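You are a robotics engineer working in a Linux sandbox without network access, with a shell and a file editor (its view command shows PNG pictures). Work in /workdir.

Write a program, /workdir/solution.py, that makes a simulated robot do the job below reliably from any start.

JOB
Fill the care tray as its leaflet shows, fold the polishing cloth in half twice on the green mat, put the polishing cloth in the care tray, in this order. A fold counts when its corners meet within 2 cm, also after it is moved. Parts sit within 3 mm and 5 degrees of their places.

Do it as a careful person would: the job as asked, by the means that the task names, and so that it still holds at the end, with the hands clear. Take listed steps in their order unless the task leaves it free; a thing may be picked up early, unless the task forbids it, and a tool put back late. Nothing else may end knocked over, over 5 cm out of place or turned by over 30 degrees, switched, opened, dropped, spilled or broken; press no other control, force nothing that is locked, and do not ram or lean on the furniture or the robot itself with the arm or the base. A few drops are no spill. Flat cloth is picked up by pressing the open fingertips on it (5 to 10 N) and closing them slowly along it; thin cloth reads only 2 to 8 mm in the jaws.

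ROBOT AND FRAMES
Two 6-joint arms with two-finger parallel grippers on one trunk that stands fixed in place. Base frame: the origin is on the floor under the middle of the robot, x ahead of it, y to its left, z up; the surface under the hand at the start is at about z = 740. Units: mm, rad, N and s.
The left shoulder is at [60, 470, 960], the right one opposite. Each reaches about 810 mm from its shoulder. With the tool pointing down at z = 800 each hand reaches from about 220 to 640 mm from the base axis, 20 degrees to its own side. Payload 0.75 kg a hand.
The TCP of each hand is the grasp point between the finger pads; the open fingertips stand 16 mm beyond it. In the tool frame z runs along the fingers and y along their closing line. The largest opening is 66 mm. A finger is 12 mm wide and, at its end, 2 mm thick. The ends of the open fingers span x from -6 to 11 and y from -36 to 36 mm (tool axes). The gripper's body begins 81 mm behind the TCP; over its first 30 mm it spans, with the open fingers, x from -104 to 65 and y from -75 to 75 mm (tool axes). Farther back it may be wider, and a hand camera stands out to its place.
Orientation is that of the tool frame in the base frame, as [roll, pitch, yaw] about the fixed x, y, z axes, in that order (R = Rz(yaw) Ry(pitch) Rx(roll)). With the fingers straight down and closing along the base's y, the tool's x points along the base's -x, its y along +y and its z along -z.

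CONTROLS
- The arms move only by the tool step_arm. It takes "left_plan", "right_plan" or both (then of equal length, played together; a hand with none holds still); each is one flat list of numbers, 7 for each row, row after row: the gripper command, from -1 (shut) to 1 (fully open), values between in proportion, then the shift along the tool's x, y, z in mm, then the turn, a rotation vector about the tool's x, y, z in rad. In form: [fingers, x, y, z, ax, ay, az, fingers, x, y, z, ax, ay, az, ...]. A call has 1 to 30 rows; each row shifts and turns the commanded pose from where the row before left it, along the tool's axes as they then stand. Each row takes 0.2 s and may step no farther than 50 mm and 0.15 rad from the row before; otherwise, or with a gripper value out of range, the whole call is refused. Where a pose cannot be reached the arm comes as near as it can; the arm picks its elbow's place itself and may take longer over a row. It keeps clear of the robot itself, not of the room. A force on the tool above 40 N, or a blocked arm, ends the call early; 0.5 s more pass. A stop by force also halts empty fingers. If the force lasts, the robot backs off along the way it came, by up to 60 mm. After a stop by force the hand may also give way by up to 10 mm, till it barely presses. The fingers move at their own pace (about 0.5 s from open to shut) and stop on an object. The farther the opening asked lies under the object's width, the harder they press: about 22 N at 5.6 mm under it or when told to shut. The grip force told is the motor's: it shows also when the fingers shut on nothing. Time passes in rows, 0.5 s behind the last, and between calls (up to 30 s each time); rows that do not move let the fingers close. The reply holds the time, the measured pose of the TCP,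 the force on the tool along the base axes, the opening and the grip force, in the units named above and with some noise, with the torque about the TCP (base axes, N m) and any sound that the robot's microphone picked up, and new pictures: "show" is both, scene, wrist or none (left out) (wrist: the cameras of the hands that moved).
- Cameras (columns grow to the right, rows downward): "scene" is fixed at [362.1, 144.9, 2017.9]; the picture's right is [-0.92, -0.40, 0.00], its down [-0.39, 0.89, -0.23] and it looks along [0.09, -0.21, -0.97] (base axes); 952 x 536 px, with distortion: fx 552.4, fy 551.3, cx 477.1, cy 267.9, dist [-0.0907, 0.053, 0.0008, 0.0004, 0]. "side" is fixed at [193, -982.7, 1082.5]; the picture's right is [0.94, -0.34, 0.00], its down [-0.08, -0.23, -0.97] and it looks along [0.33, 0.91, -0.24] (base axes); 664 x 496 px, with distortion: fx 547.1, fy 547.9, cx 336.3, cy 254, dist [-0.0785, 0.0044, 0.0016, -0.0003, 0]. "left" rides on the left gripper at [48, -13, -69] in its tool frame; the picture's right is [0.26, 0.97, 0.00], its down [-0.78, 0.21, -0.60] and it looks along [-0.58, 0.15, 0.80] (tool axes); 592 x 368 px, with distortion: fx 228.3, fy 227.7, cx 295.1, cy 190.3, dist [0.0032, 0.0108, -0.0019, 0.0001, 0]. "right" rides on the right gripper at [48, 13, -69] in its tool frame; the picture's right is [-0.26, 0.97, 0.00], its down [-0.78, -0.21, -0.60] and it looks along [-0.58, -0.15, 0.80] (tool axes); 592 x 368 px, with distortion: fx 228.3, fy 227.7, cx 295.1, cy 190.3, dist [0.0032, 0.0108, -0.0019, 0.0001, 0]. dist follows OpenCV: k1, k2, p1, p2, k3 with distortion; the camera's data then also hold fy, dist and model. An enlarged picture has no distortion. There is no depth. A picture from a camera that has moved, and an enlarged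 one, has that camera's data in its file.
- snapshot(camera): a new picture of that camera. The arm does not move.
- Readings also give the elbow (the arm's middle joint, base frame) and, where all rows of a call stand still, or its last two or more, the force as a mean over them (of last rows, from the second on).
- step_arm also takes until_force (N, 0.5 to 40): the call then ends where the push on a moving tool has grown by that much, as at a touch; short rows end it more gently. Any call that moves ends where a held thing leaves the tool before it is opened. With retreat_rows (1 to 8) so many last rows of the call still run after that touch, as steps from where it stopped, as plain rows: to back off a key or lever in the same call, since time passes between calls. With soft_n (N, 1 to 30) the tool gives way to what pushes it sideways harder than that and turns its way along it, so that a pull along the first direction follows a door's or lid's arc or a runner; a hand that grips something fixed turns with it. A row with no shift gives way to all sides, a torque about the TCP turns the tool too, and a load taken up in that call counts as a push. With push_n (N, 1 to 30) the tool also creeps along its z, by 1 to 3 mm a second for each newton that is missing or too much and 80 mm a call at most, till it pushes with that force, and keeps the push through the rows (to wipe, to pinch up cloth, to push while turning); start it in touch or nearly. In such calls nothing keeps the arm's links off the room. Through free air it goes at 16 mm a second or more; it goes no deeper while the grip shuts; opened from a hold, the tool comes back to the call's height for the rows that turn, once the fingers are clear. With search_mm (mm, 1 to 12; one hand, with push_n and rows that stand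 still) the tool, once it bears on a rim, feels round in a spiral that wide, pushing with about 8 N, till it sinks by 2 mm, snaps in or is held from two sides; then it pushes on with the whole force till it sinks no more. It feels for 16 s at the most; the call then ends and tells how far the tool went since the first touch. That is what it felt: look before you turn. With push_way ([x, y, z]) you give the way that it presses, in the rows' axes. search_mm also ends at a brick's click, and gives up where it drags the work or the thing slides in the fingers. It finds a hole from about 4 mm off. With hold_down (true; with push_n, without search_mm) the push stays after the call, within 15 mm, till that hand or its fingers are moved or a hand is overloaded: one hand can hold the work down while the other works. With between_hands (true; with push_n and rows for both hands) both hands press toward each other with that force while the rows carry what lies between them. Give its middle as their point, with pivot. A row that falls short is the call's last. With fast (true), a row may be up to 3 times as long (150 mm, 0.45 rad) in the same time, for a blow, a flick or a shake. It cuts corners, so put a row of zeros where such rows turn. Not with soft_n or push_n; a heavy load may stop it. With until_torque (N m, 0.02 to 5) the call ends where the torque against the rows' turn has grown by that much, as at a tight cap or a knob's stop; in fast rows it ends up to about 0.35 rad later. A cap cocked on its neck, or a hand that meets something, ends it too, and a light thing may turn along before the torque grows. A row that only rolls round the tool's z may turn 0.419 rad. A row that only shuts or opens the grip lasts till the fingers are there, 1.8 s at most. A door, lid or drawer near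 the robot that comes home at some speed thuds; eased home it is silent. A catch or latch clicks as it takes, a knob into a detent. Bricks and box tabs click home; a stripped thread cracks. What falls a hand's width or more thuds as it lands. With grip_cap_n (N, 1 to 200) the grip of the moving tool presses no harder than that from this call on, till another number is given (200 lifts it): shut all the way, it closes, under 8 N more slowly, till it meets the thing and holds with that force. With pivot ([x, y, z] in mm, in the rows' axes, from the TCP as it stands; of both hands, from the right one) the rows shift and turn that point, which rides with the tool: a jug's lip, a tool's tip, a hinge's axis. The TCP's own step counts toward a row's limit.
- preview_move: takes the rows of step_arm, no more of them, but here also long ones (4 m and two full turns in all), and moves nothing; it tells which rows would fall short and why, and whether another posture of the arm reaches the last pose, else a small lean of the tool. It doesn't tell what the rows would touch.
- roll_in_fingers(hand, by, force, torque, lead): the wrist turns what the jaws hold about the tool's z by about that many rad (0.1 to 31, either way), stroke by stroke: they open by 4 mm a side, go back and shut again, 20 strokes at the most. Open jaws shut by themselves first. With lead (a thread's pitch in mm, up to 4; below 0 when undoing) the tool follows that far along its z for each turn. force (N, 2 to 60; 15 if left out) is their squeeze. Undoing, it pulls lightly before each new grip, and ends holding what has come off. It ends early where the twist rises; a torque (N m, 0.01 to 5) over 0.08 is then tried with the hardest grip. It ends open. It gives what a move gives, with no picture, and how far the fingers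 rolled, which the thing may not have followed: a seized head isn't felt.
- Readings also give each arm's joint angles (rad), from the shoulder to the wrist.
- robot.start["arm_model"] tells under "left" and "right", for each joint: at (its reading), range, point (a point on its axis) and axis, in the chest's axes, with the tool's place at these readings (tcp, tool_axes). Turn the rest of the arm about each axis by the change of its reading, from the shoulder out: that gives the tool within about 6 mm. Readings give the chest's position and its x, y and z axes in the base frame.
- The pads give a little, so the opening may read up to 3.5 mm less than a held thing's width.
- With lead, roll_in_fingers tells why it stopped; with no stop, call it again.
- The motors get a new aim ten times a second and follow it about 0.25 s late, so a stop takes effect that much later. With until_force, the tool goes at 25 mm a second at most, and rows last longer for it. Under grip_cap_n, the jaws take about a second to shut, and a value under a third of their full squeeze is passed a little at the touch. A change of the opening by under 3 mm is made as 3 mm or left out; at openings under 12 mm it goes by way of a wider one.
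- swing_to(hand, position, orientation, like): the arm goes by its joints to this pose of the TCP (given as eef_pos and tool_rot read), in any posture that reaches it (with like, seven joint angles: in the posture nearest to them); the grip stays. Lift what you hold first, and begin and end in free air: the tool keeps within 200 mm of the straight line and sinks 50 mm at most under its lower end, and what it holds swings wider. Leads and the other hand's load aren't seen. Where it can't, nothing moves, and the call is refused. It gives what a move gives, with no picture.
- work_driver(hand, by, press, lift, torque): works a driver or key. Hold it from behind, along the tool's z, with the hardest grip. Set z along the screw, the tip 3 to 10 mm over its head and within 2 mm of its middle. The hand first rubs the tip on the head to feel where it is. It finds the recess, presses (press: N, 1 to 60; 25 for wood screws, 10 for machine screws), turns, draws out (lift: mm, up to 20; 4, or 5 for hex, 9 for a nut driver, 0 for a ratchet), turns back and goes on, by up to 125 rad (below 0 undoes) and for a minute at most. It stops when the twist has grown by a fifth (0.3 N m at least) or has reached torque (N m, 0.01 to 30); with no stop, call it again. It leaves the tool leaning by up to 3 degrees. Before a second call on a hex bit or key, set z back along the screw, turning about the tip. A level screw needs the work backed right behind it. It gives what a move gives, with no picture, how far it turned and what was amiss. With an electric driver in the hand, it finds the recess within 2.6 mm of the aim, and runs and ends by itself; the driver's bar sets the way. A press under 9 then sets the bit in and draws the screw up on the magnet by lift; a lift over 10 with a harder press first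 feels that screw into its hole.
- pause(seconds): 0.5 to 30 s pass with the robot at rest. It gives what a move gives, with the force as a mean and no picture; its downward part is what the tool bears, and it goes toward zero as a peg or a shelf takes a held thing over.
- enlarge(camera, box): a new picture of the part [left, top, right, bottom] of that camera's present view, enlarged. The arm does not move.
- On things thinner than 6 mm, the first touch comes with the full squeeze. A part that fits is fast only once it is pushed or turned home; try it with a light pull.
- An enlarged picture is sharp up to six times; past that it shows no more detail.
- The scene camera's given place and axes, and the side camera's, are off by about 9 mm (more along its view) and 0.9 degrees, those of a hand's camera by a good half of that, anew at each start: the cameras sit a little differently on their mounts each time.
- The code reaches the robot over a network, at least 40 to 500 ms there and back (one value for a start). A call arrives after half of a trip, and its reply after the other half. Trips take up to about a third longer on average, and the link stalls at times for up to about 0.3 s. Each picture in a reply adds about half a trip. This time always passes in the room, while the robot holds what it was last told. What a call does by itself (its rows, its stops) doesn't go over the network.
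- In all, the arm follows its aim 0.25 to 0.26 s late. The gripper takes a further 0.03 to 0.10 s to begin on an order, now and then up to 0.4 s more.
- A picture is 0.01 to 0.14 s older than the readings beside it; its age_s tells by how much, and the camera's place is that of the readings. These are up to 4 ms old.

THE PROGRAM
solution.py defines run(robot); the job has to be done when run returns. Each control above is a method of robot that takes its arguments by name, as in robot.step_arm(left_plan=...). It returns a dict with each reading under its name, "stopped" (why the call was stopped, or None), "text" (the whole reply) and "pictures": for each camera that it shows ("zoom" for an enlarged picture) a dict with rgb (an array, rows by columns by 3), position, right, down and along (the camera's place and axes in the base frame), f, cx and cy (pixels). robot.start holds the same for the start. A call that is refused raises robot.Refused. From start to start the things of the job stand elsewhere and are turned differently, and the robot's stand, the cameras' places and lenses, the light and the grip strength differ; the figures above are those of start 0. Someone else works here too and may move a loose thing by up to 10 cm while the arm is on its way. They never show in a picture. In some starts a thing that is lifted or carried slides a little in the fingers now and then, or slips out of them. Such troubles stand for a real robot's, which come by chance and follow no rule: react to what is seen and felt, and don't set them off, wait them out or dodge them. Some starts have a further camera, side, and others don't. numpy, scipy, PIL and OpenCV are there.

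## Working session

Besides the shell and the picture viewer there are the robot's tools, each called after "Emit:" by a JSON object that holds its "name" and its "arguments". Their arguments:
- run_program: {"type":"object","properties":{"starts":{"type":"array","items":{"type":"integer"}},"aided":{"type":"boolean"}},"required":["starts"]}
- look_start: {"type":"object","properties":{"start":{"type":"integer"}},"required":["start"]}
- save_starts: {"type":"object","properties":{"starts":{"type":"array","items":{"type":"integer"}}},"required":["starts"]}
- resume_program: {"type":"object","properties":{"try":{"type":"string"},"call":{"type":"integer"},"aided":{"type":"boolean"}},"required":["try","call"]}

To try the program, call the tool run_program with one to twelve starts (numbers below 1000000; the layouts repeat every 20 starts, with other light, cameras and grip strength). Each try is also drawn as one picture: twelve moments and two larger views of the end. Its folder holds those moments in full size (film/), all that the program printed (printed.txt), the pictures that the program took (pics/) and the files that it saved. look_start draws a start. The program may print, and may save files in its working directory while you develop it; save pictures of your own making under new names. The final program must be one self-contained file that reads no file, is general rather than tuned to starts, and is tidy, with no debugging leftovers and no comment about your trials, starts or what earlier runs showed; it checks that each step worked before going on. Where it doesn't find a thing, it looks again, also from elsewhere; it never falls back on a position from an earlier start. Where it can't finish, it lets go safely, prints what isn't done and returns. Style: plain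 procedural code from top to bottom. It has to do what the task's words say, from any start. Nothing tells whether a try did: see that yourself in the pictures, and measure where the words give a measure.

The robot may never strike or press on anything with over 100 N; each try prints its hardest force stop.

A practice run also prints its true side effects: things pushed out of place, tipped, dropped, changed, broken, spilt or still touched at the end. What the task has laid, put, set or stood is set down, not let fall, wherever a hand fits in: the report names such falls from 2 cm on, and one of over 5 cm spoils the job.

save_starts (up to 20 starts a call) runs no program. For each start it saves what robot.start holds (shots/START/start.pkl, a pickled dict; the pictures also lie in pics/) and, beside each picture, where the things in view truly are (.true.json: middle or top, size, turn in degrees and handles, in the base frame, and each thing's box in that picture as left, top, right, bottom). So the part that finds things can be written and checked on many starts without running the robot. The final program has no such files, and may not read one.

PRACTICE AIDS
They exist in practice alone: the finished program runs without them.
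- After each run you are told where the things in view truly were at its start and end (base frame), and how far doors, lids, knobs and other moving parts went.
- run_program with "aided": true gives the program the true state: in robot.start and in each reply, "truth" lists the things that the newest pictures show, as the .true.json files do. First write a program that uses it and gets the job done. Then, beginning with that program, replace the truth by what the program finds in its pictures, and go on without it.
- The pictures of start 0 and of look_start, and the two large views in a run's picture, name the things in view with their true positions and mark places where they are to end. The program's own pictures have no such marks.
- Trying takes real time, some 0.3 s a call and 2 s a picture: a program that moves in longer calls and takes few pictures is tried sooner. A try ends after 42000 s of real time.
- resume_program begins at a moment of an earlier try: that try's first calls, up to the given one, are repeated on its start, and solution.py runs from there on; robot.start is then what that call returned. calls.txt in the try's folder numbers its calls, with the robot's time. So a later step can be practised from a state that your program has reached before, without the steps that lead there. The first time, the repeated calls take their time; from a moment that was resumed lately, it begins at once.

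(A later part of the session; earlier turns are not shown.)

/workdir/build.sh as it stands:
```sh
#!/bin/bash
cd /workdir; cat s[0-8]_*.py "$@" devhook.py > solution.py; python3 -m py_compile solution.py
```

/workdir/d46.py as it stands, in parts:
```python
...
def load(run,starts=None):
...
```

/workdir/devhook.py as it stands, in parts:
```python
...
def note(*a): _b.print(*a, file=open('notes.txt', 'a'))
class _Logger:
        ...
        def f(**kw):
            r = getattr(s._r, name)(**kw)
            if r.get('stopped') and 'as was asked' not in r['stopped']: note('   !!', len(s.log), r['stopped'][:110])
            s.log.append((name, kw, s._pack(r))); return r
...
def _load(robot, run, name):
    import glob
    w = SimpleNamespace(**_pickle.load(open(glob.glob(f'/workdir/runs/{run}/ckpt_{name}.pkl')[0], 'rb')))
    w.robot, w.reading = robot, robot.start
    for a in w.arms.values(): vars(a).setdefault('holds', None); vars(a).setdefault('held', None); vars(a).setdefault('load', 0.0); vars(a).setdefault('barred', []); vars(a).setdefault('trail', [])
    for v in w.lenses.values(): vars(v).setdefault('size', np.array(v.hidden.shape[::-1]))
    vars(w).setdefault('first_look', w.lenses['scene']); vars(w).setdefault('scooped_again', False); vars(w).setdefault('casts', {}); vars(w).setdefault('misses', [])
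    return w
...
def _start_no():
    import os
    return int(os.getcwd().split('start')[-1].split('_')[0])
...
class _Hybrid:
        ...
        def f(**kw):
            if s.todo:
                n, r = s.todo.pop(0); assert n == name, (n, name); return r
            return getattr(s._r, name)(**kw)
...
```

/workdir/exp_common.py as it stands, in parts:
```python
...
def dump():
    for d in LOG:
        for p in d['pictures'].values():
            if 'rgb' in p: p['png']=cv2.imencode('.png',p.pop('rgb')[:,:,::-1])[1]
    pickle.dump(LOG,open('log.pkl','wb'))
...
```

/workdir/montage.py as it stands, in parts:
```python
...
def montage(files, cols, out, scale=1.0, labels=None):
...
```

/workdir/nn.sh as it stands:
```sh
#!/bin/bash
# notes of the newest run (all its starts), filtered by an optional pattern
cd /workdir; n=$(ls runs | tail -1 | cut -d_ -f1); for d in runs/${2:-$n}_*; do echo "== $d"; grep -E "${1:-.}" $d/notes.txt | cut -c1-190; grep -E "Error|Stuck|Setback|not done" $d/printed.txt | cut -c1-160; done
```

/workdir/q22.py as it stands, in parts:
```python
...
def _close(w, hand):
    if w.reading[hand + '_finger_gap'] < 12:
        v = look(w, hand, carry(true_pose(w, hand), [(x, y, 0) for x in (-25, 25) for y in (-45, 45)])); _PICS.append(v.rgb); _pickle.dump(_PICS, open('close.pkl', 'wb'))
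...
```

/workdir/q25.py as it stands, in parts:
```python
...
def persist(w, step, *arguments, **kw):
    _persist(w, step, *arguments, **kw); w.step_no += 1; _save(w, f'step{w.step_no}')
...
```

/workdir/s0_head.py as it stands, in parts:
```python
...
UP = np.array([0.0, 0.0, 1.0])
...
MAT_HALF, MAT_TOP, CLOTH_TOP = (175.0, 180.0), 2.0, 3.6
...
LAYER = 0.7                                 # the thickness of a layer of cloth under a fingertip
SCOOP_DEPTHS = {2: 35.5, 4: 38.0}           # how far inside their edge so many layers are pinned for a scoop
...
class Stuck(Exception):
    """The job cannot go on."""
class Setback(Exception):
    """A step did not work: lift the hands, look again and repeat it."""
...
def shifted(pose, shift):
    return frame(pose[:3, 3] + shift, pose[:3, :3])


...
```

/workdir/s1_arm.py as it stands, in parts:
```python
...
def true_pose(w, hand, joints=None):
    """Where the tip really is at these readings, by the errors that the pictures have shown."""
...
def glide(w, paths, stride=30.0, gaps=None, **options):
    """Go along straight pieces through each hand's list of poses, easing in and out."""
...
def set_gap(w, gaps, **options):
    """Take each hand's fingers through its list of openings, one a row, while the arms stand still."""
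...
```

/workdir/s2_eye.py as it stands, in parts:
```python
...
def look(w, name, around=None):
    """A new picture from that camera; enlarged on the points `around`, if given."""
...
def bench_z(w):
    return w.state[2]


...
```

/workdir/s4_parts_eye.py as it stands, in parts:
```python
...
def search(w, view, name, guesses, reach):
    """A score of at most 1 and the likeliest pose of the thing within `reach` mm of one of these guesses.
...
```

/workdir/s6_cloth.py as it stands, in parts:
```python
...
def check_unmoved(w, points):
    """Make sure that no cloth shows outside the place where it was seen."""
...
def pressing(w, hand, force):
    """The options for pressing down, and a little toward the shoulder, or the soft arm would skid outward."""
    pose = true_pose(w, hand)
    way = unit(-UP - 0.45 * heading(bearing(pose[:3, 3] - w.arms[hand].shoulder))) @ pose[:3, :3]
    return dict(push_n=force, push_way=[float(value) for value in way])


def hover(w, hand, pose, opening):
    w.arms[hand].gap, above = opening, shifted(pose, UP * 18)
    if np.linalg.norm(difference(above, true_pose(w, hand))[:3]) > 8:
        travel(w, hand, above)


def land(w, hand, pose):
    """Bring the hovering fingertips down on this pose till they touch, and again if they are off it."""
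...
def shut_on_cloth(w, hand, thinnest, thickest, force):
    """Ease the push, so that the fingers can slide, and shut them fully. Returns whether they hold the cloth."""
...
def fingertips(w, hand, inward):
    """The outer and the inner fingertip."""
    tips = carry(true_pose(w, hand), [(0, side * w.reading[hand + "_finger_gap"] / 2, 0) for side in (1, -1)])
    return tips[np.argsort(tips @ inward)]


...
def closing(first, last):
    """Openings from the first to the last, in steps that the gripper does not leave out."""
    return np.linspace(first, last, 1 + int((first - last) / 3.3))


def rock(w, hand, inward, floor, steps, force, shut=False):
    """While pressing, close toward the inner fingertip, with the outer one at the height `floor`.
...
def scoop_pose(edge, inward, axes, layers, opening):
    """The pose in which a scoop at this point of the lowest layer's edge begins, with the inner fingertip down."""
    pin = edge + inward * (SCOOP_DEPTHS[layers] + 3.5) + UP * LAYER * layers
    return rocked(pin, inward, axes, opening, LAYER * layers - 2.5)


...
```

```bash
cd /workdir; cat > d95.py <<'EOF'
import glob,re,sys,numpy as np
rows=[]
for d in sorted(sum([glob.glob(f'runs/{r}_start*') for r in sys.argv[1:]],[])):
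    try: t=open(d+'/notes.txt').read()
    except: continue
    for n,b in enumerate(t.split('fold 2:')[1:]):
        num=lambda tag:[float(x) for x in re.findall(r'-?\d+\.?\d*',re.search(tag+r'(.*)',b)[1])]
        try: f,j,s,l=num('felt'),num('jog'),num('swept'),num('lifted'); c=num('closed'); sh=num('shut')
        except: continue
        rows.append((l[0],f"{d[5:8]}_{d[-3:]} #{n} {b[1]} thick {j[0]:.1f} felt d {f[1]:.0f} z {f[2]:.1f} {f[3]:.1f} F{f[4]:5.1f} | jog {j[1]:5.1f} {j[2]:5.1f} z {j[3]:4.1f} {j[4]:.1f} F{j[5]:5.1f} | sw {s[0]:5.1f} {s[1]:5.1f} dz {s[2]-j[3]:4.1f} {s[3]-j[3]:4.1f} F{s[4]:5.1f} | cl {c[0]} sh {sh[0]} l {l[0]}"))
for _,r in sorted(rows): print(r)
EOF
python3 d95.py 090 096 097 098 104 105 106 108 109
```

```text
108_503 #0 l thick 1.4 felt d 41 z 3.0 2.3 F 14.1 | jog   1.9  37.5 z  0.9 6.4 F  9.9 | sw  29.3  32.4 dz  0.1  1.0 F 11.6 | cl 3.2 sh 2.9 l 2.5
109_507 #0 l thick 1.6 felt d 40 z 3.9 2.9 F  7.8 | jog  -5.0  31.3 z  1.3 6.6 F  9.6 | sw  27.1  32.4 dz  0.3  2.0 F  9.4 | cl 5.6 sh 3.2 l 2.5
098_413 #0 l thick 1.3 felt d 39 z 3.7 2.9 F  6.1 | jog   1.0  36.1 z  1.7 7.6 F 11.7 | sw  24.2  29.9 dz  0.2  1.8 F 10.7 | cl 5.9 sh 3.3 l 2.6
090_202 #0 l thick 1.7 felt d 42 z 3.4 2.3 F  5.0 | jog   0.9  39.2 z  0.6 6.8 F 14.6 | sw  32.8  38.6 dz  0.5  2.3 F  9.7 | cl 6.1 sh 4.2 l 2.7
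098_414 #0 l thick 1.5 felt d 38 z 3.5 2.7 F  9.2 | jog   1.0  36.4 z  1.2 7.1 F 15.3 | sw  23.5  29.8 dz  0.0  1.8 F 10.4 | cl 6.5 sh 4.2 l 2.7
104_461 #1 l thick 1.5 felt d 40 z 2.8 2.3 F 10.9 | jog  -0.8  35.2 z  0.8 6.2 F 13.7 | sw  28.1  30.8 dz  0.7  1.4 F 11.8 | cl 2.8 sh 2.7 l 2.7
104_470 #1 l thick 1.5 felt d 39 z 3.7 2.9 F 15.5 | jog  -3.0  32.8 z  1.3 6.7 F 11.1 | sw  27.0  29.8 dz  0.6  1.5 F 16.3 | cl 3.0 sh 2.8 l 2.8
104_461 #0 l thick 1.3 felt d 41 z 2.6 2.2 F  8.9 | jog   0.5  36.1 z  0.9 6.2 F  7.6 | sw  26.3  33.3 dz  0.2  2.2 F 13.9 | cl 7.3 sh 4.1 l 2.9
108_503 #1 l thick 1.7 felt d 40 z 3.2 2.4 F  8.4 | jog  -1.5  34.8 z  0.6 6.3 F  8.7 | sw  28.6  34.2 dz  1.8  3.5 F 10.7 | cl 5.8 sh 4.7 l 2.9
090_209 #0 l thick 1.8 felt d 42 z 3.3 2.5 F  9.3 | jog  -0.4  38.6 z  0.7 6.3 F 10.9 | sw  33.9  36.8 dz  0.6  1.5 F 17.6 | cl 3.0 sh 3.0 l 3.0
096_406 #0 l thick 1.5 felt d 42 z 2.2 1.8 F 10.6 | jog   2.8  40.9 z  0.3 6.0 F  8.0 | sw  31.4  34.3 dz  0.6  1.5 F  9.3 | cl 3.0 sh 3.0 l 3.0
096_410 #0 l thick 1.3 felt d 44 z 2.9 2.5 F 10.3 | jog   3.3  41.6 z  1.2 7.1 F  9.5 | sw  32.0  37.6 dz  1.1  2.8 F 11.2 | cl 5.9 sh 3.0 l 3.0
104_470 #0 l thick 1.8 felt d 41 z 3.6 3.0 F 15.3 | jog   0.9  36.7 z  1.2 6.9 F 13.5 | sw  28.8  33.0 dz  2.4  3.7 F 11.2 | cl 4.4 sh 4.0 l 3.0
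090_207 #0 l thick 1.7 felt d 44 z 3.8 3.3 F  7.3 | jog   1.3  39.1 z  1.6 7.3 F  9.3 | sw  36.4  39.4 dz  1.0  2.0 F 12.8 | cl 3.1 sh 3.1 l 3.1
096_400 #0 r thick 1.3 felt d 44 z 7.0 6.0 F  7.5 | jog   5.9  44.2 z  4.7 9.7 F  3.4 | sw  35.6  39.7 dz  0.2  1.3 F 10.6 | cl 4.2 sh 3.1 l 3.1
109_507 #1 l thick 1.5 felt d 40 z 3.7 2.7 F  8.0 | jog   0.1  35.4 z  1.2 7.1 F 12.3 | sw  23.9  30.3 dz  0.2  2.1 F 10.9 | cl 6.7 sh 3.4 l 3.2
104_463 #0 l thick 0.9 felt d 37 z 2.9 2.0 F  5.9 | jog  -1.4  33.9 z  1.0 6.9 F  1.0 | sw  24.1  30.3 dz  0.1  1.6 F 10.1 | cl 6.4 sh 4.5 l 3.8
098_420 #0 r thick 0.8 felt d 36 z 6.1 4.9 F 11.7 | jog  -2.7  33.0 z  4.1 9.3 F  5.4 | sw  25.9  30.0 dz  0.0  0.9 F 12.8 | cl 4.2 sh 4.2 l 4.2
090_203 #0 l thick 0.9 felt d 44 z 3.0 2.2 F 15.0 | jog   2.7  40.8 z  1.3 6.9 F 19.1 | sw  30.9  35.4 dz  0.2  1.3 F 16.6 | cl 4.7 sh 4.4 l 4.4
098_418 #0 l thick 1.2 felt d 40 z 2.5 1.7 F  7.2 | jog  -4.3  31.7 z  0.5 5.8 F 10.2 | sw  25.5  29.8 dz  0.0  1.2 F 17.1 | cl 4.4 sh 4.4 l 4.4
104_466 #0 l thick 1.7 felt d 36 z 3.1 2.1 F  6.2 | jog  -4.6  31.0 z  0.4 5.9 F  9.1 | sw  20.6  26.9 dz  0.4  2.3 F 12.8 | cl 6.6 sh 4.6 l 4.4
090_213 #0 l thick 1.2 felt d 43 z 3.2 2.6 F 10.6 | jog   4.5  42.3 z  1.5 6.9 F  1.9 | sw  26.3  33.7 dz  0.0  2.0 F 12.1 | cl 7.7 sh 4.5 l 4.5
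109_413 #0 l thick 1.1 felt d 41 z 3.1 2.7 F 12.4 | jog   2.0  37.9 z  1.5 7.2 F 11.0 | sw  25.6  31.7 dz  0.2  1.8 F 12.6 | cl 6.3 sh 4.6 l 4.6
109_503 #0 l thick 1.7 felt d 40 z 2.7 1.9 F  9.4 | jog  -1.9  34.0 z  0.2 5.8 F 15.6 | sw  25.9  31.8 dz  0.5  2.4 F 16.6 | cl 6.1 sh 5.0 l 4.7
096_402 #0 l thick 1.4 felt d 40 z 3.1 2.3 F  5.8 | jog   0.6  37.7 z  0.9 6.7 F -0.4 | sw  23.3  29.3 dz  0.2  1.9 F 14.2 | cl 6.2 sh 4.8 l 4.8
096_408 #0 l thick 1.4 felt d 43 z 2.9 2.0 F  6.4 | jog   0.6  38.5 z  0.6 6.5 F 13.6 | sw  27.7  34.1 dz  0.4  2.1 F 10.6 | cl 6.6 sh 5.1 l 4.8
097_402 #0 l thick 1.4 felt d 40 z 2.7 2.0 F  6.8 | jog   1.0  36.6 z  0.6 6.5 F 14.8 | sw  23.9  29.9 dz  0.4  2.1 F 11.9 | cl 6.2 sh 4.8 l 4.8
097_407 #0 l thick 1.3 felt d 40 z 4.4 3.8 F 12.2 | jog  -0.8  35.4 z  2.4 8.2 F 14.5 | sw  27.9  34.3 dz  0.3  2.1 F 11.4 | cl 6.7 sh 5.2 l 4.8
098_412 #0 l thick 1.4 felt d 39 z 2.8 2.0 F 12.1 | jog  -2.0  33.6 z  0.6 6.1 F 12.2 | sw  25.9  30.7 dz  0.3  1.7 F  6.4 | cl 5.0 sh 5.0 l 4.8
098_417 #0 l thick 1.5 felt d 40 z 3.2 2.5 F  8.6 | jog   1.4  37.0 z  1.1 6.8 F 12.3 | sw  25.0  30.0 dz  0.1  1.5 F 12.3 | cl 5.1 sh 4.8 l 4.8
098_430 #0 l thick 1.4 felt d 41 z 2.9 2.5 F 13.3 | jog   3.9  39.2 z  1.1 6.9 F 13.8 | sw  24.9  31.7 dz  0.1  2.1 F 12.7 | cl 7.1 sh 4.8 l 4.8
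109_463 #0 l thick 1.4 felt d 40 z 3.1 2.4 F  7.3 | jog  -0.8  35.5 z  1.0 6.9 F 11.2 | sw  27.4  33.5 dz  0.2  2.0 F 11.1 | cl 6.4 sh 4.8 l 4.8
096_401 #0 l thick 1.3 felt d 42 z 2.9 2.1 F 14.0 | jog  -1.5  37.0 z  0.7 6.0 F 10.0 | sw  23.7  29.9 dz  0.2  1.9 F 12.3 | cl 6.5 sh 5.0 l 5.0
104_462 #0 l thick 1.2 felt d 40 z 3.6 2.6 F  2.9 | jog   2.8  38.6 z  1.4 7.4 F 14.9 | sw  25.2  31.8 dz -0.1  1.7 F 13.3 | cl 6.8 sh 5.0 l 5.0
104_464 #0 l thick 1.5 felt d 41 z 2.9 2.3 F  7.1 | jog   1.1  36.7 z  0.8 6.3 F  9.1 | sw  27.7  34.0 dz  0.9  2.6 F 12.4 | cl 6.5 sh 5.0 l 5.0
104_473 #0 l thick 1.4 felt d 42 z 3.1 2.8 F 11.1 | jog  -0.4  35.5 z  1.4 7.2 F 12.5 | sw  24.8  31.0 dz  0.2  2.0 F 11.4 | cl 6.5 sh 5.0 l 5.0
108_501 #0 l thick 1.3 felt d 41 z 2.9 2.2 F  6.3 | jog   2.8  38.0 z  0.9 6.5 F 12.1 | sw  23.4  30.0 dz  0.0  1.8 F 11.1 | cl 6.8 sh 5.0 l 5.0
108_505 #0 l thick 1.0 felt d 39 z 3.3 2.1 F  9.5 | jog  -2.8  32.8 z  1.0 6.4 F  6.0 | sw  23.5  28.7 dz  0.1  1.5 F 10.3 | cl 5.4 sh 5.2 l 5.0
108_507 #0 l thick 1.7 felt d 39 z 3.6 2.9 F  8.1 | jog   0.1  35.4 z  1.3 7.0 F 17.0 | sw  24.6  30.5 dz  0.6  2.3 F  9.1 | cl 6.1 sh 5.0 l 5.0
098_419 #0 l thick 1.5 felt d 40 z 3.5 2.7 F  6.6 | jog   1.6  37.1 z  1.2 6.9 F 10.2 | sw  24.8  31.1 dz  0.3  2.1 F 12.1 | cl 6.6 sh 5.1 l 5.1
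104_474 #0 l thick 1.7 felt d 39 z 3.5 2.6 F  5.3 | jog  -0.3  35.1 z  0.9 6.7 F 12.8 | sw  25.4  31.8 dz  0.5  2.5 F 14.3 | cl 6.7 sh 5.1 l 5.1
090_208 #0 l thick 1.9 felt d 43 z 2.6 2.0 F  8.8 | jog   1.9  39.7 z  0.1 5.9 F 13.7 | sw  30.9  36.0 dz  1.4  3.0 F  0.9 | cl 5.3 sh 5.3 l 5.3
096_403 #0 l thick 1.6 felt d 42 z 2.8 2.0 F 12.0 | jog   4.3  42.3 z  0.4 6.4 F 16.2 | sw  29.4  35.3 dz  0.4  2.2 F  8.7 | cl 6.2 sh 5.3 l 5.3
098_415 #0 l thick 1.1 felt d 39 z 2.9 2.2 F 11.8 | jog  -4.4  31.4 z  1.1 6.5 F 10.2 | sw  22.7  28.7 dz  0.2  1.8 F 13.5 | cl 6.2 sh 5.3 l 5.3
108_509 #0 l thick 1.9 felt d 40 z 3.1 2.4 F  8.5 | jog   3.5  38.9 z  0.5 6.2 F 10.4 | sw  23.1  29.5 dz  0.4  2.4 F 10.7 | cl 6.7 sh 5.4 l 5.4
090_212 #0 l thick 0.9 felt d 40 z 2.7 1.9 F 12.7 | jog   0.0  38.1 z  1.0 6.5 F  0.3 | sw  23.5  30.8 dz -0.3  1.5 F 12.7 | cl 7.5 sh 5.8 l 5.8
098_416 #0 l thick 1.6 felt d 41 z 2.8 2.3 F 11.5 | jog   0.8  36.5 z  0.7 6.3 F 13.1 | sw  24.8  31.7 dz  0.2  2.3 F 13.7 | cl 7.2 sh 6.5 l 6.1
109_509 #0 l thick 1.7 felt d 40 z 3.1 2.2 F  4.6 | jog   2.0  37.7 z  0.5 6.6 F 14.2 | sw  29.0  35.7 dz  0.4  2.5 F 17.8 | cl 7.0 sh 6.1 l 6.1
096_405 #0 l thick 1.8 felt d 43 z 3.4 2.7 F  7.1 | jog   3.3  41.7 z  0.9 6.9 F 15.9 | sw  30.9  37.7 dz  0.3  2.5 F 10.9 | cl 7.1 sh 6.2 l 6.2
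098_425 #0 l thick 1.8 felt d 40 z 3.3 2.4 F  5.4 | jog   2.3  38.2 z  0.6 6.6 F 15.3 | sw  23.9  30.9 dz  0.4  2.6 F 12.3 | cl 7.4 sh 6.2 l 6.2
104_469 #0 l thick 1.9 felt d 39 z 2.6 1.9 F  9.5 | jog   0.5  36.1 z  0.0 5.6 F  8.3 | sw  20.0  26.9 dz  0.5  2.7 F 11.5 | cl 7.2 sh 6.2 l 6.2
090_211 #0 l thick 1.7 felt d 42 z 3.6 2.7 F  8.9 | jog  -1.1  37.4 z  0.9 6.4 F 11.1 | sw  32.1  38.7 dz  0.7  2.9 F 14.2 | cl 7.0 sh 6.8 l 6.3
096_409 #0 l thick 1.7 felt d 44 z 2.8 2.4 F 10.0 | jog   0.9  39.1 z  0.7 6.6 F 12.3 | sw  29.8  36.8 dz  0.3  2.5 F  9.7 | cl 7.3 sh 5.9 l 6.3
090_205 #0 l thick 1.3 felt d 41 z 3.2 2.2 F  7.6 | jog   2.5  40.5 z  1.0 6.9 F 10.4 | sw  23.0  30.3 dz  0.1  2.0 F 11.4 | cl 7.6 sh 6.8 l 6.8
098_421 #0 l thick 1.5 felt d 39 z 3.2 2.6 F 12.5 | jog  -5.2  31.5 z  1.1 6.5 F 11.0 | sw  20.3  28.0 dz  0.1  2.5 F 13.2 | cl 8.1 sh 7.0 l 7.0
096_404 #0 l thick 1.1 felt d 40 z 3.0 2.3 F 15.6 | jog  -1.9  36.1 z  1.2 6.7 F 10.1 | sw  25.2  32.5 dz  0.0  1.9 F  8.7 | cl 7.5 sh 7.1 l 7.1
104_468 #0 l thick 1.9 felt d 40 z 3.6 2.3 F  8.2 | jog   3.2  38.8 z  0.4 6.6 F 17.0 | sw  28.8  36.9 dz  0.9  3.5 F  0.7 | cl 8.5 sh 8.5 l 8.5
```

```bash
cd /workdir; cat ed.py; cat > q26.py <<'EOF'

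def scoop(w, hand, points, edge, inward, axes, layers, opening, old=scoop):
    if layers == 4: return old(w, hand, points, edge, inward, axes, layers, opening)
    hover(w, hand, scoop_pose(edge, inward, axes, layers, opening), opening)
    check_unmoved(w, points)
    land(w, hand, scoop_pose(edge, inward, axes, layers, opening))
    _where = lambda tag: note('  ', tag, ((fingertips(w, hand, inward) - edge) @ inward).round(1), (fingertips(w, hand, inward)[:, 2] - bench_z(w) - MAT_TOP).round(1), w.reading[hand + '_force'][2]) or _close(w, hand)
    set_gap(w, {hand: [opening] * 5}, **pressing(w, hand, 3.5))
    _where('felt')
    top, thick, clear, depth = fingertips(w, hand, inward)[1, 2], LAYER * layers, 6.0, SCOOP_DEPTHS[layers]
    floor = rock(w, hand, inward, top - thick, [(gap, clear, 0) for gap in [*closing(opening, depth), depth]], 3.5)
    thick, slack = np.clip(top - floor, 0.6 * thick, 1.6 * thick), 0.3 * layers - 0.8
    _where(f'jog {top - floor:.1f}')
    comb, light = 4.0, 0.6
    gaps = [depth + comb] + list(closing(depth + comb, 14.6)) + [14.6]
    climbs = thick + np.interp(gaps, (14.6, 18, 25), (2.5, 0.9 + slack, slack))
    steps = [(depth, clear, 0)] + [(depth, thick + light, 0)] * 2 + [(depth + comb, thick + light, comb)] * 2
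    rock(w, hand, inward, floor, steps + [(gap, climb, comb) for gap, climb in zip(gaps, climbs)], 9.0, shut=True)
    _where('swept')
    if not shut_on_cloth(w, hand, 1.2, 8.6, 2.5):
        raise Setback(f"the {hand} hand did not get the cloth")
    glide(w, {hand: [shifted(true_pose(w, hand), UP * 15 + inward * 4)]}, 8)
    note('   lifted', w.reading[hand + '_finger_gap'], round(w.reading[hand + '_finger_force']))
STATES = {503: ('108', 'step10'), 461: ('104', 'step10'), 470: ('104', 'step10'), 463: ('104', 'step10'), 413: ('098', 'step10'), 414: ('098', 'step10'),
          406: ('096', 'step9'), 410: ('096', 'step9'), 507: ('109', 'step9'), 509: ('109', 'step9'), 501: ('108', 'step10'), 505: ('108', 'step10'), 474: ('104', 'step10'), 466: ('104', 'step10')}
def run(robot):
    n = _start_no(); w = _load(robot, f'{STATES[n][0]}_start{n}', STATES[n][1]); w.robot.start.setdefault('truth', [])
    persist(w, change_cloth, fold_second, "folded once", "folded twice")
EOF
./build.sh q26.py; grep checkpoint runs/109_start507/notes.txt runs/109_start509/notes.txt
```

```text
def sub(f,a,b):
    s=open(f).read(); assert s.count(a)==1,(f,s.count(a),a); open(f,'w').write(s.replace(a,b))
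runs/109_start507/notes.txt:checkpoint step1 after call 51
runs/109_start507/notes.txt:checkpoint step9 after call 77
runs/109_start507/notes.txt:checkpoint step10 after call 93
runs/109_start507/notes.txt:checkpoint step11 after call 128
runs/109_start507/notes.txt:checkpoint step12 after call 154
runs/109_start507/notes.txt:checkpoint step13 after call 179
runs/109_start509/notes.txt:checkpoint step1 after call 51
runs/109_start509/notes.txt:checkpoint step9 after call 84
runs/109_start509/notes.txt:checkpoint step10 after call 100
runs/109_start509/notes.txt:checkpoint step11 after call 121
runs/109_start509/notes.txt:checkpoint step12 after call 136
runs/109_start509/notes.txt:checkpoint step13 after call 159
```

Emit:
{"name": "resume_program", "arguments": {"try": "109_start507", "call": 77, "aided": true}}

```text
start 507: the program ran to its end; ended at 263 s after 33 calls; force stops 0; side effects: none; picture: runs/110_start507/film.png
truly, at the start (base frame, mm): polish tin middle [297.0, 352.0, 758.0], turned -122.0 degrees; oil bottle middle [494.0, 353.0, 784.0], turned -66.0 degrees; wax brush middle [674.0, 273.0, 781.0], turned -173.0 degrees; beech touch up pen middle [450.0, 270.0, 792.0], turned -90.0 degrees; white touch up pen middle [450.0, 350.0, 792.0], turned -90.0 degrees; beech filler stick middle [375.0, 408.0, 770.0], turned 78.0 degrees; white filler stick middle [296.0, 229.0, 770.0], turned 102.0 degrees; polishing cloth middle [425.0, 51.0, 744.0], its own corners [[266.0, 169.0, 743.0], [299.0, -107.0, 743.0], [582.0, -59.0, 743.0], [553.0, 196.0, 743.0]], 94% lying open; green mat top [420.0, 35.0, 742.0], turned -90.0 degrees; care tray top [476.0, -270.0, 744.0], turned -90.0 degrees; care tray middle [420.0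, -270.0, 755.0], turned -90.0 degrees
truly, at the end (base frame, mm): polish tin middle [297.0, 352.0, 758.0], turned -122.0 degrees; oil bottle middle [494.0, 353.0, 784.0], turned -66.0 degrees; wax brush middle [674.0, 273.0, 781.0], turned -173.0 degrees; beech touch up pen middle [450.0, 270.0, 792.0], turned -90.0 degrees; white touch up pen middle [450.0, 350.0, 792.0], turned -90.0 degrees; beech filler stick middle [375.0, 408.0, 770.0], turned 78.0 degrees; white filler stick middle [296.0, 229.0, 770.0], turned 102.0 degrees; polishing cloth middle [372.0, -20.0, 747.0], its own corners [[431.0, -79.0, 755.0], [446.0, -84.0, 744.0], [448.0, -77.0, 745.0], [441.0, -93.0, 755.0]], 26% lying open; green mat top [420.0, 35.0, 742.0], turned -90.0 degrees; care tray top [476.0, -270.0, 744.0], turned -90.0 degrees; riser side middle [315.0, -580.0, 780.0], turned 90.0 degrees; riser divider middle [385.0, -580.0, 780.0], turned 90.0 degrees; riser side middle [455.0, -580.0, 780.0], turned 90.0 degrees; small drawer box middle [520.0, 630.0, 762.0], turned -90.0 degrees; care tray middle [420.0, -270.0, 755.0], turned -90.0 degrees; riser back middle [615.0, -660.0, 780.0], turned -90.0 degrees
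Trying again: the left hand may hold only the upper layer.
cpu 2.3
```

Emit:
{"name": "resume_program", "arguments": {"try": "108_start503", "call": 307, "aided": true}}

```text
start 503: the program ran to its end; ended at 768 s after 35 calls; force stops 0; side effects: none; picture: runs/111_start503/film.png
truly, at the start (base frame, mm): polish tin middle [368.0, 330.0, 758.0], turned -145.0 degrees; oil bottle middle [591.0, 291.0, 784.0], turned 178.0 degrees; wax brush middle [396.0, 414.0, 781.0], turned 82.0 degrees; beech touch up pen middle [500.0, 270.0, 792.0], turned -90.0 degrees; white touch up pen middle [500.0, 350.0, 792.0], turned -90.0 degrees; beech filler stick middle [425.0, 257.0, 770.0], turned -60.0 degrees; white filler stick middle [314.0, 255.0, 770.0], turned 44.0 degrees; polishing cloth middle [479.0, 44.0, 744.0], its own corners [[339.0, 185.0, 743.0], [331.0, -93.0, 743.0], [618.0, -87.0, 743.0], [627.0, 168.0, 743.0]], 94% lying open; green mat top [470.0, 35.0, 742.0], turned -90.0 degrees; care tray top [526.0, -270.0, 744.0], turned -90.0 degrees; care tray middle [470.0, -270.0, 755.0], turned -90.0 degrees
truly, at the end (base frame, mm): polish tin middle [347.0, -204.0, 764.0], turned 158.0 degrees; oil bottle middle [397.0, -249.0, 790.0], turned 111.0 degrees; wax brush middle [333.0, -265.0, 787.0], turned -3.0 degrees; beech touch up pen middle [399.0, -304.0, 794.0], turned -124.0 degrees; white touch up pen middle [400.0, -350.0, 794.0], turned -144.0 degrees; beech filler stick middle [345.0, -305.0, 776.0], turned -90.0 degrees; white filler stick middle [345.0, -350.0, 776.0], turned -91.0 degrees; polishing cloth middle [377.0, 35.0, 747.0], its own corners [[431.0, -20.0, 761.0], [446.0, -42.0, 744.0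], [448.0, -34.0, 745.0], [435.0, -38.0, 753.0]], 27% lying open; green mat top [470.0, 35.0, 742.0], turned -90.0 degrees; care tray top [526.0, -270.0, 744.0], turned -90.0 degrees; riser side middle [365.0, -580.0, 780.0], turned 90.0 degrees; riser divider middle [435.0, -580.0, 780.0], turned 90.0 degrees; riser side middle [505.0, -580.0, 780.0], turned 90.0 degrees; small drawer box middle [570.0, 630.0, 762.0], turned -90.0 degrees; care tray middle [470.0, -270.0, 755.0], turned -90.0 degrees
Trying again: the left hand may hold only the upper layer.
cpu 2.5
```

```bash
cd /workdir; ls -lt --time-style=full-iso runs | head -4; for r in 110 111; do ./nn.sh 'FOLD|lifted|SETBACK|swept|jog|felt|limit|closed|shut' $r; done
```

```text
total 1172
drwxr-xr-x 4 agent agent 4096 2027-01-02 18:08:52.692136564 +0000 111_start503
drwxr-xr-x 4 agent agent 4096 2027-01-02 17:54:12.028094462 +0000 110_start507
drwxr-xr-x 4 agent agent 4096 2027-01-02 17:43:38.200064161 +0000 109_start507
== runs/110_start507
   felt [-12.   39.5] [3.4 2.6] 9.3
   jog 1.4 [-1.9 34.1] [1.2 7. ] 10.4
   swept [27.3 33.2] [1.5 3.2] 13.5
   closed 6.1 7
   shut 3.1 33
   lifted 3.1 33
SETBACK the left hand may hold only the upper layer 15
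   felt [-13.1  38.7] [3.8 2.7] 8.7
   jog 1.8 [-2.8 33.1] [0.9 6.7] 13.9
   swept [33. 36.] [1.6 2.6] 17.3
   closed 3.2 34
   shut 3.2 33
   lifted 3.2 33
FOLD2 worst 20 from FR: NR [-2, -7, -1] NL [-17, -2, 10] FL [-7, -16, 10] top 765.0
== runs/111_start503
   felt [-13.8  37.7] [3.4 2.3] 7.2
   jog 1.7 [-1.2 34.3] [0.6 6.3] 12.7
   swept [32.9 35.7] [1.3 2.2] 14.6
   closed 2.9 33
   shut 2.9 33
   lifted 2.9 33
SETBACK the left hand may hold only the upper layer 15
   felt [-11.3  39.8] [2.9 2.1] 15.5
   jog 1.4 [ 1.7 37.3] [0.6 6.3] 7.0
   swept [31.4 34.5] [1.2 2.1] 7.4
   closed 3.2 32
   shut 3.2 34
   lifted 3.2 33
FOLD1 gaps 7 8 [-1, -7, 1] [-2, -8, -1] top 774.0
FOLD2 worst 32 from FR: NR [-2, -8, -1] NL [-17, 14, 16] FL [-13, -4, 8] top 771.0
```

```bash
cd /workdir; cat montage.py; cat > q27.py <<'EOF'

_FR = []
def _frame(w, hand, edge, inward, tag):
    v = look(w, hand, np.array([edge + inward * y + np.cross(UP, inward) * x + UP * z for x in (-25, 25) for y in (-12, 55) for z in (0, 18)]))
    _FR.append((tag, cv2.imencode('.png', v.rgb[:, :, ::-1])[1])); _pickle.dump(_FR, open('frames.pkl', 'wb'))
    note('  ', tag, ((fingertips(w, hand, inward) - edge) @ inward).round(1), (fingertips(w, hand, inward)[:, 2] - bench_z(w) - MAT_TOP).round(1), w.reading[hand + '_force'], w.reading[hand + '_finger_gap'], w.reading[hand + '_finger_force'])
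def scoop(w, hand, points, edge, inward, axes, layers, opening):
    hover(w, hand, scoop_pose(edge, inward, axes, layers, opening), opening)
    _where = lambda tag: _frame(w, hand, edge, inward, tag)
    _where('hover')
    land(w, hand, scoop_pose(edge, inward, axes, layers, opening))
    set_gap(w, {hand: [opening] * 5}, **pressing(w, hand, 3.5))
    _where('felt')
    top, thick, clear, depth = fingertips(w, hand, inward)[1, 2], LAYER * layers, 6.0, SCOOP_DEPTHS[layers]
    floor = rock(w, hand, inward, top - thick, [(gap, clear, 0) for gap in [*closing(opening, depth), depth]], 3.5)
    thick, slack = np.clip(top - floor, 0.6 * thick, 1.6 * thick), 0.3 * layers - 0.8
    _where(f'jog {top - floor:.1f}')
    climb = lambda gap: thick + np.interp(gap, (14.6, 18, 25), (2.5, 0.9 + slack, slack))
    rock(w, hand, inward, floor, [(depth, clear, 0)] + [(depth, climb(depth), 0)] * 3, 9.0); _where('pinned')
    last = depth
    for gap in closing(depth, 14.6)[1:]:
        rock(w, hand, inward, floor, [(last, climb(last), 0), (gap, climb(gap), 0), (gap, climb(gap), 0)], 9.0); _where(f'gap {gap:.0f}'); last = gap
    shut_on_cloth(w, hand, 1.2, 8.6, 2.5); _where('shut')
    glide(w, {hand: [shifted(true_pose(w, hand), UP * 15 + inward * 4)]}, 8); _where('lifted')
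    raise Stuck('end')
STATES = {503: ('108', 'step10'), 507: ('109', 'step9')}
def put_cloth_back(w): pass
def run(robot):
    n = _start_no(); w = _load(robot, f'{STATES[n][0]}_start{n}', STATES[n][1]); w.robot.start.setdefault('truth', [])
    try: persist(w, change_cloth, fold_second, "folded once", "folded twice")
    except Stuck: pass
EOF
./build.sh q27.py; cat > d96.py <<'EOF'
import sys,pickle,cv2,numpy as np
from montage import montage
F=sum([pickle.load(open(f'runs/{d}/frames.pkl','rb')) for d in sys.argv[1:]],[])
montage([cv2.resize(cv2.imdecode(p,1),(500,311),interpolation=cv2.INTER_AREA) for _,p in F],4,'v/a.png',labels=[t for t,_ in F])
EOF
```

```text
import cv2, numpy as np, sys
def montage(files, cols, out, scale=1.0, labels=None):
    ims=[cv2.imread(f) if isinstance(f,str) else f for f in files]
    ims=[cv2.resize(i,None,fx=scale,fy=scale,interpolation=cv2.INTER_AREA if scale<1 else cv2.INTER_CUBIC) for i in ims]
    h=max(i.shape[0] for i in ims); w=max(i.shape[1] for i in ims)
    rows=(len(ims)+cols-1)//cols
    M=np.zeros((rows*h,cols*w,3),np.uint8)
    for k,i in enumerate(ims):
        r,c=divmod(k,cols); M[r*h:r*h+i.shape[0],c*w:c*w+i.shape[1]]=i
        lab=labels[k] if labels else (files[k].split('/')[-1] if isinstance(files[k],str) else str(k))
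        cv2.putText(M,str(lab),(c*w+4,r*h+16),0,0.5,(0,0,255),1)
    cv2.imwrite(out,M)
if __name__=='__main__':
    montage(sys.argv[4:],int(sys.argv[2]),sys.argv[1],float(sys.argv[3]))
```

Emit:
{"name": "resume_program", "arguments": {"try": "108_start503", "call": 307, "aided": true}}

```text
start 503: the program ran to its end; ended at 738 s after 29 calls; force stops 0; side effects: ck cloth is still touched; picture: runs/112_start503/film.png
truly, at the start (base frame, mm): polish tin middle [368.0, 330.0, 758.0], turned -145.0 degrees; oil bottle middle [591.0, 291.0, 784.0], turned 178.0 degrees; wax brush middle [396.0, 414.0, 781.0], turned 82.0 degrees; beech touch up pen middle [500.0, 270.0, 792.0], turned -90.0 degrees; white touch up pen middle [500.0, 350.0, 792.0], turned -90.0 degrees; beech filler stick middle [425.0, 257.0, 770.0], turned -60.0 degrees; white filler stick middle [314.0, 255.0, 770.0], turned 44.0 degrees; polishing cloth middle [479.0, 44.0, 744.0], its own corners [[339.0, 185.0, 743.0], [331.0, -93.0, 743.0], [618.0, -87.0, 743.0], [627.0, 168.0, 743.0]], 94% lying open; green mat top [470.0, 35.0, 742.0], turned -90.0 degrees; care tray top [526.0, -270.0, 744.0], turned -90.0 degrees; care tray middle [470.0, -270.0, 755.0], turned -90.0 degrees
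truly, at the end (base frame, mm): polish tin middle [347.0, -204.0, 764.0], turned 158.0 degrees; oil bottle middle [397.0, -249.0, 790.0], turned 111.0 degrees; wax brush middle [333.0, -265.0, 787.0], turned -3.0 degrees; beech touch up pen middle [399.0, -304.0, 794.0], turned -124.0 degrees; white touch up pen middle [400.0, -350.0, 794.0], turned -144.0 degrees; beech filler stick middle [345.0, -305.0, 776.0], turned -90.0 degrees; white filler stick middle [345.0, -350.0, 776.0], turned -91.0 degrees; polishing cloth middle [384.0, 46.0, 744.0], its own corners [[433.0, 189.0, 743.0], [453.0, -96.0, 743.0], [453.0, -95.0, 745.0], [437.0, 190.0, 743.0]], 50% lying open; green mat top [470.0, 35.0, 742.0], turned -90.0 degrees; care tray top [526.0, -270.0, 744.0], turned -90.0 degrees; riser side middle [365.0, -580.0, 780.0], turned 90.0 degrees; riser divider middle [435.0, -580.0, 780.0], turned 90.0 degrees; riser side middle [505.0, -580.0, 780.0], turned 90.0 degrees; care tray middle [470.0, -270.0, 755.0], turned -90.0 degrees; care kit leaflet middle [809.0, 55.0, 873.0], turned -81.0 degrees
cpu 1.6
```

```bash
cd /workdir; d=$(ls runs | tail -1); cat runs/$d/notes.txt; python3 d96.py $d
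```

```text
   cloth [[-156, 158], [-161, -130], [-18, -132], [-15, 155]] area 419
fold 2: left lean 0 tilt 0 pull 60 length 289
   hover [-13.1  38.7] [20.9 19.8] [-0.2, 1.5, 1.6] 51.8 0.0
   land left [-0.9 -0.1]
   felt [-11.9  39.9] [3.2 2.4] [-0.5, 1.2, 4.8] 51.8 0.1
   jog 1.7 [-1.1 34.5] [0.7 6.2] [-2.7, 5.2, 9.0] 36.0 2.2
   pinned [ 0.8 36.3] [0.4 2.5] [-2.9, 2.9, 8.0] 35.6 0.6
   gap 32 [ 4.2 35.8] [0.7 2.2] [-3.7, 5.7, 12.5] 31.7 0.0
   gap 29 [ 9.9 38. ] [0.8 2.4] [-0.4, 2.3, 10.7] 28.1 0.1
   gap 25 [12.4 37.2] [0.9 2.3] [-2.4, 3.5, 10.1] 24.8 0.1
   gap 22 [17.6 39.5] [0.5 2.5] [-0.5, 2.1, 14.5] 22.0 0.8
   gap 18 [21.6 39.4] [0.5 2.8] [-1.1, 1.7, 10.4] 18.0 0.1
   gap 15 [22.6 37.1] [1.  5.2] [-2.3, 4.5, 15.9] 15.1 1.0
   closed 15.1 1
   weak 6.8 5.2
   shut 4.7 33
   shut [29.8 34.3] [1.3 2.6] [-0.5, 1.4, 14.0] 4.7 33.1
   lifted [31.  35.5] [3.2 4.4] [0.8, 0.2, -3.1] 4.7 33.5
```

View /workdir/v/a.png

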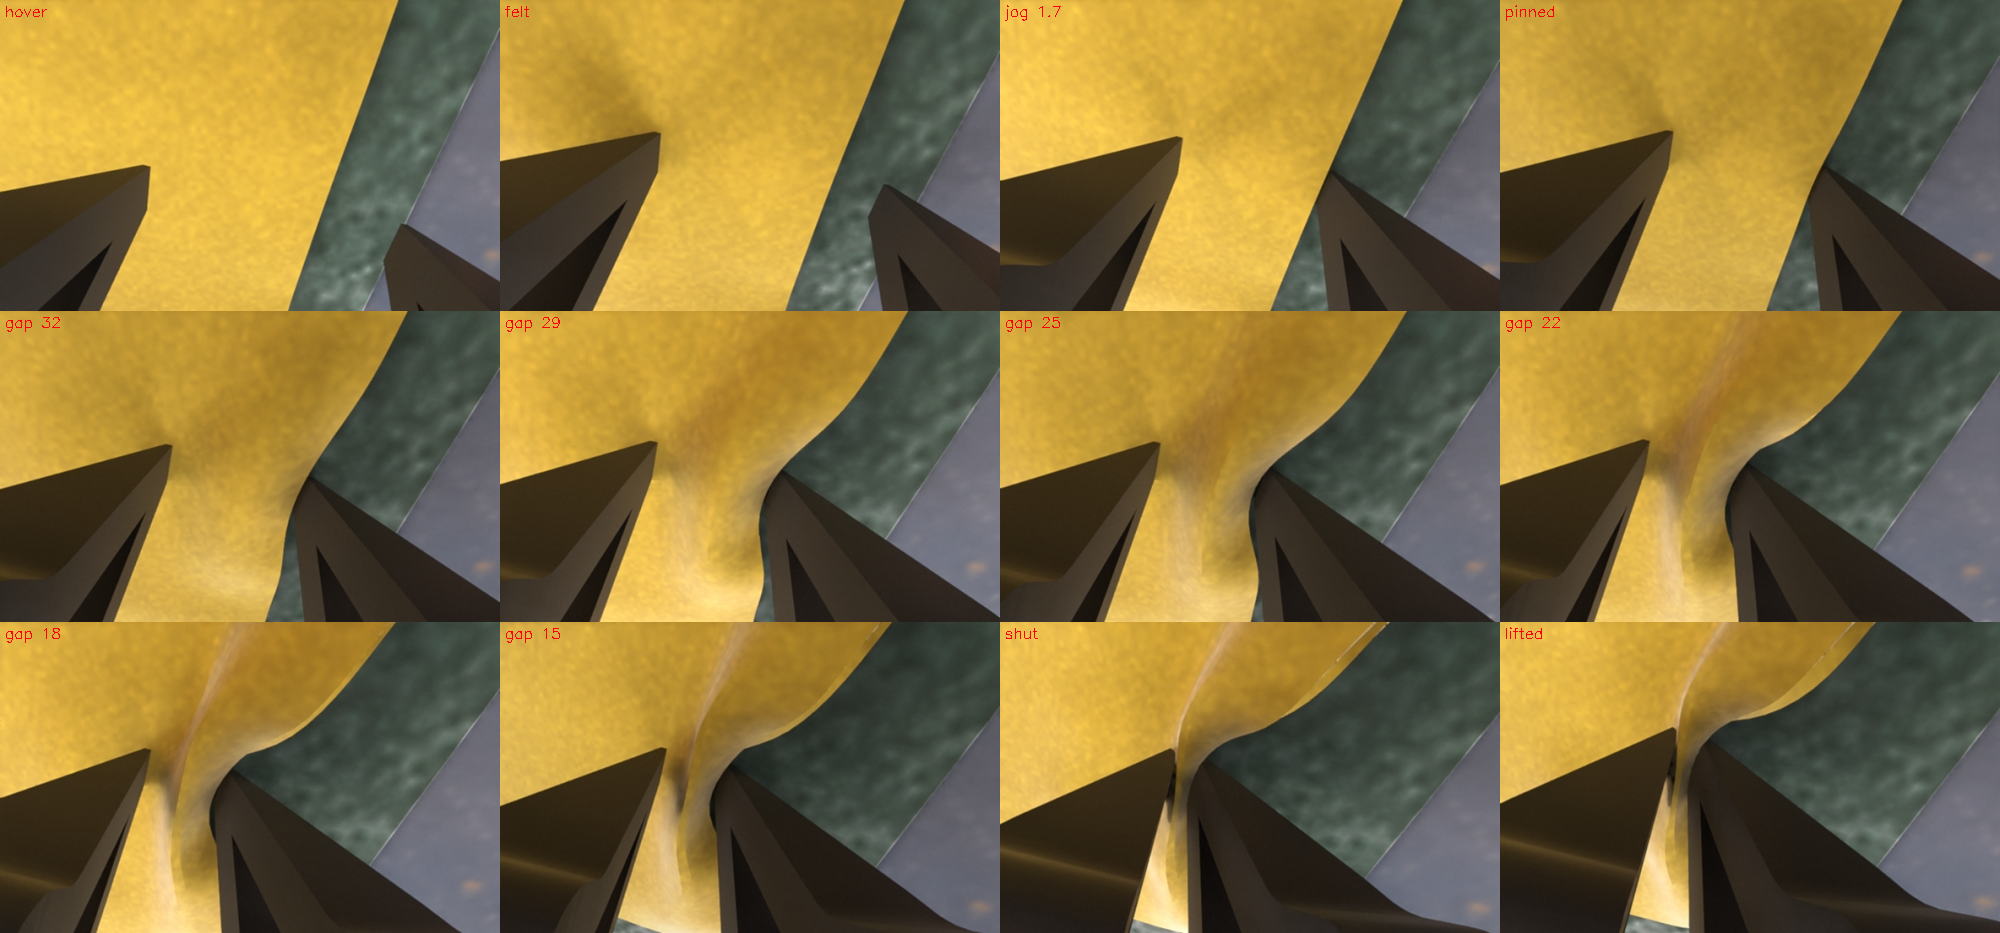

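```bash
cd /workdir; cat > q28.py <<'EOF'

V = open('/workdir/variant.txt').read().strip()
def scoop(w, hand, points, edge, inward, axes, layers, opening, old=scoop):
    if V == 'old': return old(w, hand, points, edge, inward, axes, layers, opening)
    hover(w, hand, scoop_pose(edge, inward, axes, layers, opening), opening)
    check_unmoved(w, points)
    _where = lambda tag: note('  ', tag, ((fingertips(w, hand, inward) - edge) @ inward).round(1), (fingertips(w, hand, inward)[:, 2] - bench_z(w) - MAT_TOP).round(1), w.reading[hand + '_force'], w.reading[hand + '_finger_gap'])
    land(w, hand, scoop_pose(edge, inward, axes, layers, opening))
    set_gap(w, {hand: [opening] * 5}, **pressing(w, hand, 3.5))
    _where('felt')
    top, thick, clear, depth = fingertips(w, hand, inward)[1, 2], LAYER * layers, 6.0, SCOOP_DEPTHS[layers]
    floor = rock(w, hand, inward, top - thick, [(gap, clear, 0) for gap in [*closing(opening, depth), depth]], 3.5)
    thick, slack = np.clip(top - floor, 0.6 * thick, 1.6 * thick), 0.3 * layers - 0.8
    _where(f'jog {top - floor:.1f}')
    climb = lambda gap: thick + np.interp(gap, (14.6, 18, 25), (2.5, 0.9 + slack, slack))
    rock(w, hand, inward, floor, [(depth, clear, 0)] + [(depth, climb(depth), 0)] * 3, 9.0); _where('pinned')
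    last = depth
    for gap in closing(depth, 14.6)[1:]:
        rock(w, hand, inward, floor, [(last, climb(last), 0), (gap, climb(gap), 0), (gap, climb(gap), 0)], 9.0, shut='M' in V and gap < 15); _where(f'gap {gap:.0f}'); last = gap
    if not shut_on_cloth(w, hand, 1.2, 8.6, 2.5):
        raise Setback(f"the {hand} hand did not get the cloth")
    _where('swept')
    glide(w, {hand: [shifted(true_pose(w, hand), UP * 15 + inward * 4)]}, 8)
    note('   lifted', w.reading[hand + '_finger_gap'], round(w.reading[hand + '_finger_force']))
STATES = {503: ('108', 'step10'), 461: ('104', 'step10'), 470: ('104', 'step10'), 463: ('104', 'step10'), 413: ('098', 'step10'), 414: ('098', 'step10'),
          406: ('096', 'step9'), 410: ('096', 'step9'), 507: ('109', 'step9'), 509: ('109', 'step9'), 501: ('108', 'step10'), 505: ('108', 'step10'), 474: ('104', 'step10'), 466: ('104', 'step10')}
def run(robot):
    n = _start_no(); w = _load(robot, f'{STATES[n][0]}_start{n}', STATES[n][1]); w.robot.start.setdefault('truth', []); w.scooped_again = True; note('variant', V)
    persist(w, change_cloth, fold_second, "folded once", "folded twice")
EOF
echo S > variant.txt; ./build.sh q28.py
```

```text
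(no output)
```

Emit:
{"name": "resume_program", "arguments": {"try": "108_start503", "call": 307, "aided": true}}

```text
start 503: the program ran to its end; ended at 746 s after 25 calls; force stops 0; side effects: none; picture: runs/113_start503/film.png
truly, at the start (base frame, mm): polish tin middle [368.0, 330.0, 758.0], turned -145.0 degrees; oil bottle middle [591.0, 291.0, 784.0], turned 178.0 degrees; wax brush middle [396.0, 414.0, 781.0], turned 82.0 degrees; beech touch up pen middle [500.0, 270.0, 792.0], turned -90.0 degrees; white touch up pen middle [500.0, 350.0, 792.0], turned -90.0 degrees; beech filler stick middle [425.0, 257.0, 770.0], turned -60.0 degrees; white filler stick middle [314.0, 255.0, 770.0], turned 44.0 degrees; polishing cloth middle [479.0, 44.0, 744.0], its own corners [[339.0, 185.0, 743.0], [331.0, -93.0, 743.0], [618.0, -87.0, 743.0], [627.0, 168.0, 743.0]], 94% lying open; green mat top [470.0, 35.0, 742.0], turned -90.0 degrees; care tray top [526.0, -270.0, 744.0], turned -90.0 degrees; care tray middle [470.0, -270.0, 755.0], turned -90.0 degrees
truly, at the end (base frame, mm): polish tin middle [347.0, -204.0, 764.0], turned 158.0 degrees; oil bottle middle [397.0, -249.0, 790.0], turned 111.0 degrees; wax brush middle [333.0, -265.0, 787.0], turned -3.0 degrees; beech touch up pen middle [399.0, -304.0, 794.0], turned -124.0 degrees; white touch up pen middle [400.0, -350.0, 794.0], turned -144.0 degrees; beech filler stick middle [345.0, -305.0, 776.0], turned -90.0 degrees; white filler stick middle [345.0, -350.0, 776.0], turned -91.0 degrees; polishing cloth middle [379.0, 31.0, 746.0], its own corners [[437.0, -30.0, 752.0], [448.0, -44.0, 743.0], [449.0, -42.0, 745.0], [441.0, -37.0, 750.0]], 27%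 lying open; green mat top [470.0, 35.0, 742.0], turned -90.0 degrees; care tray top [526.0, -270.0, 744.0], turned -90.0 degrees; riser side middle [365.0, -580.0, 780.0], turned 90.0 degrees; riser divider middle [435.0, -580.0, 780.0], turned 90.0 degrees; riser side middle [505.0, -580.0, 780.0], turned 90.0 degrees; small drawer box middle [570.0, 630.0, 762.0], turned -90.0 degrees; care tray middle [470.0, -270.0, 755.0], turned -90.0 degrees
cpu 1.6
```

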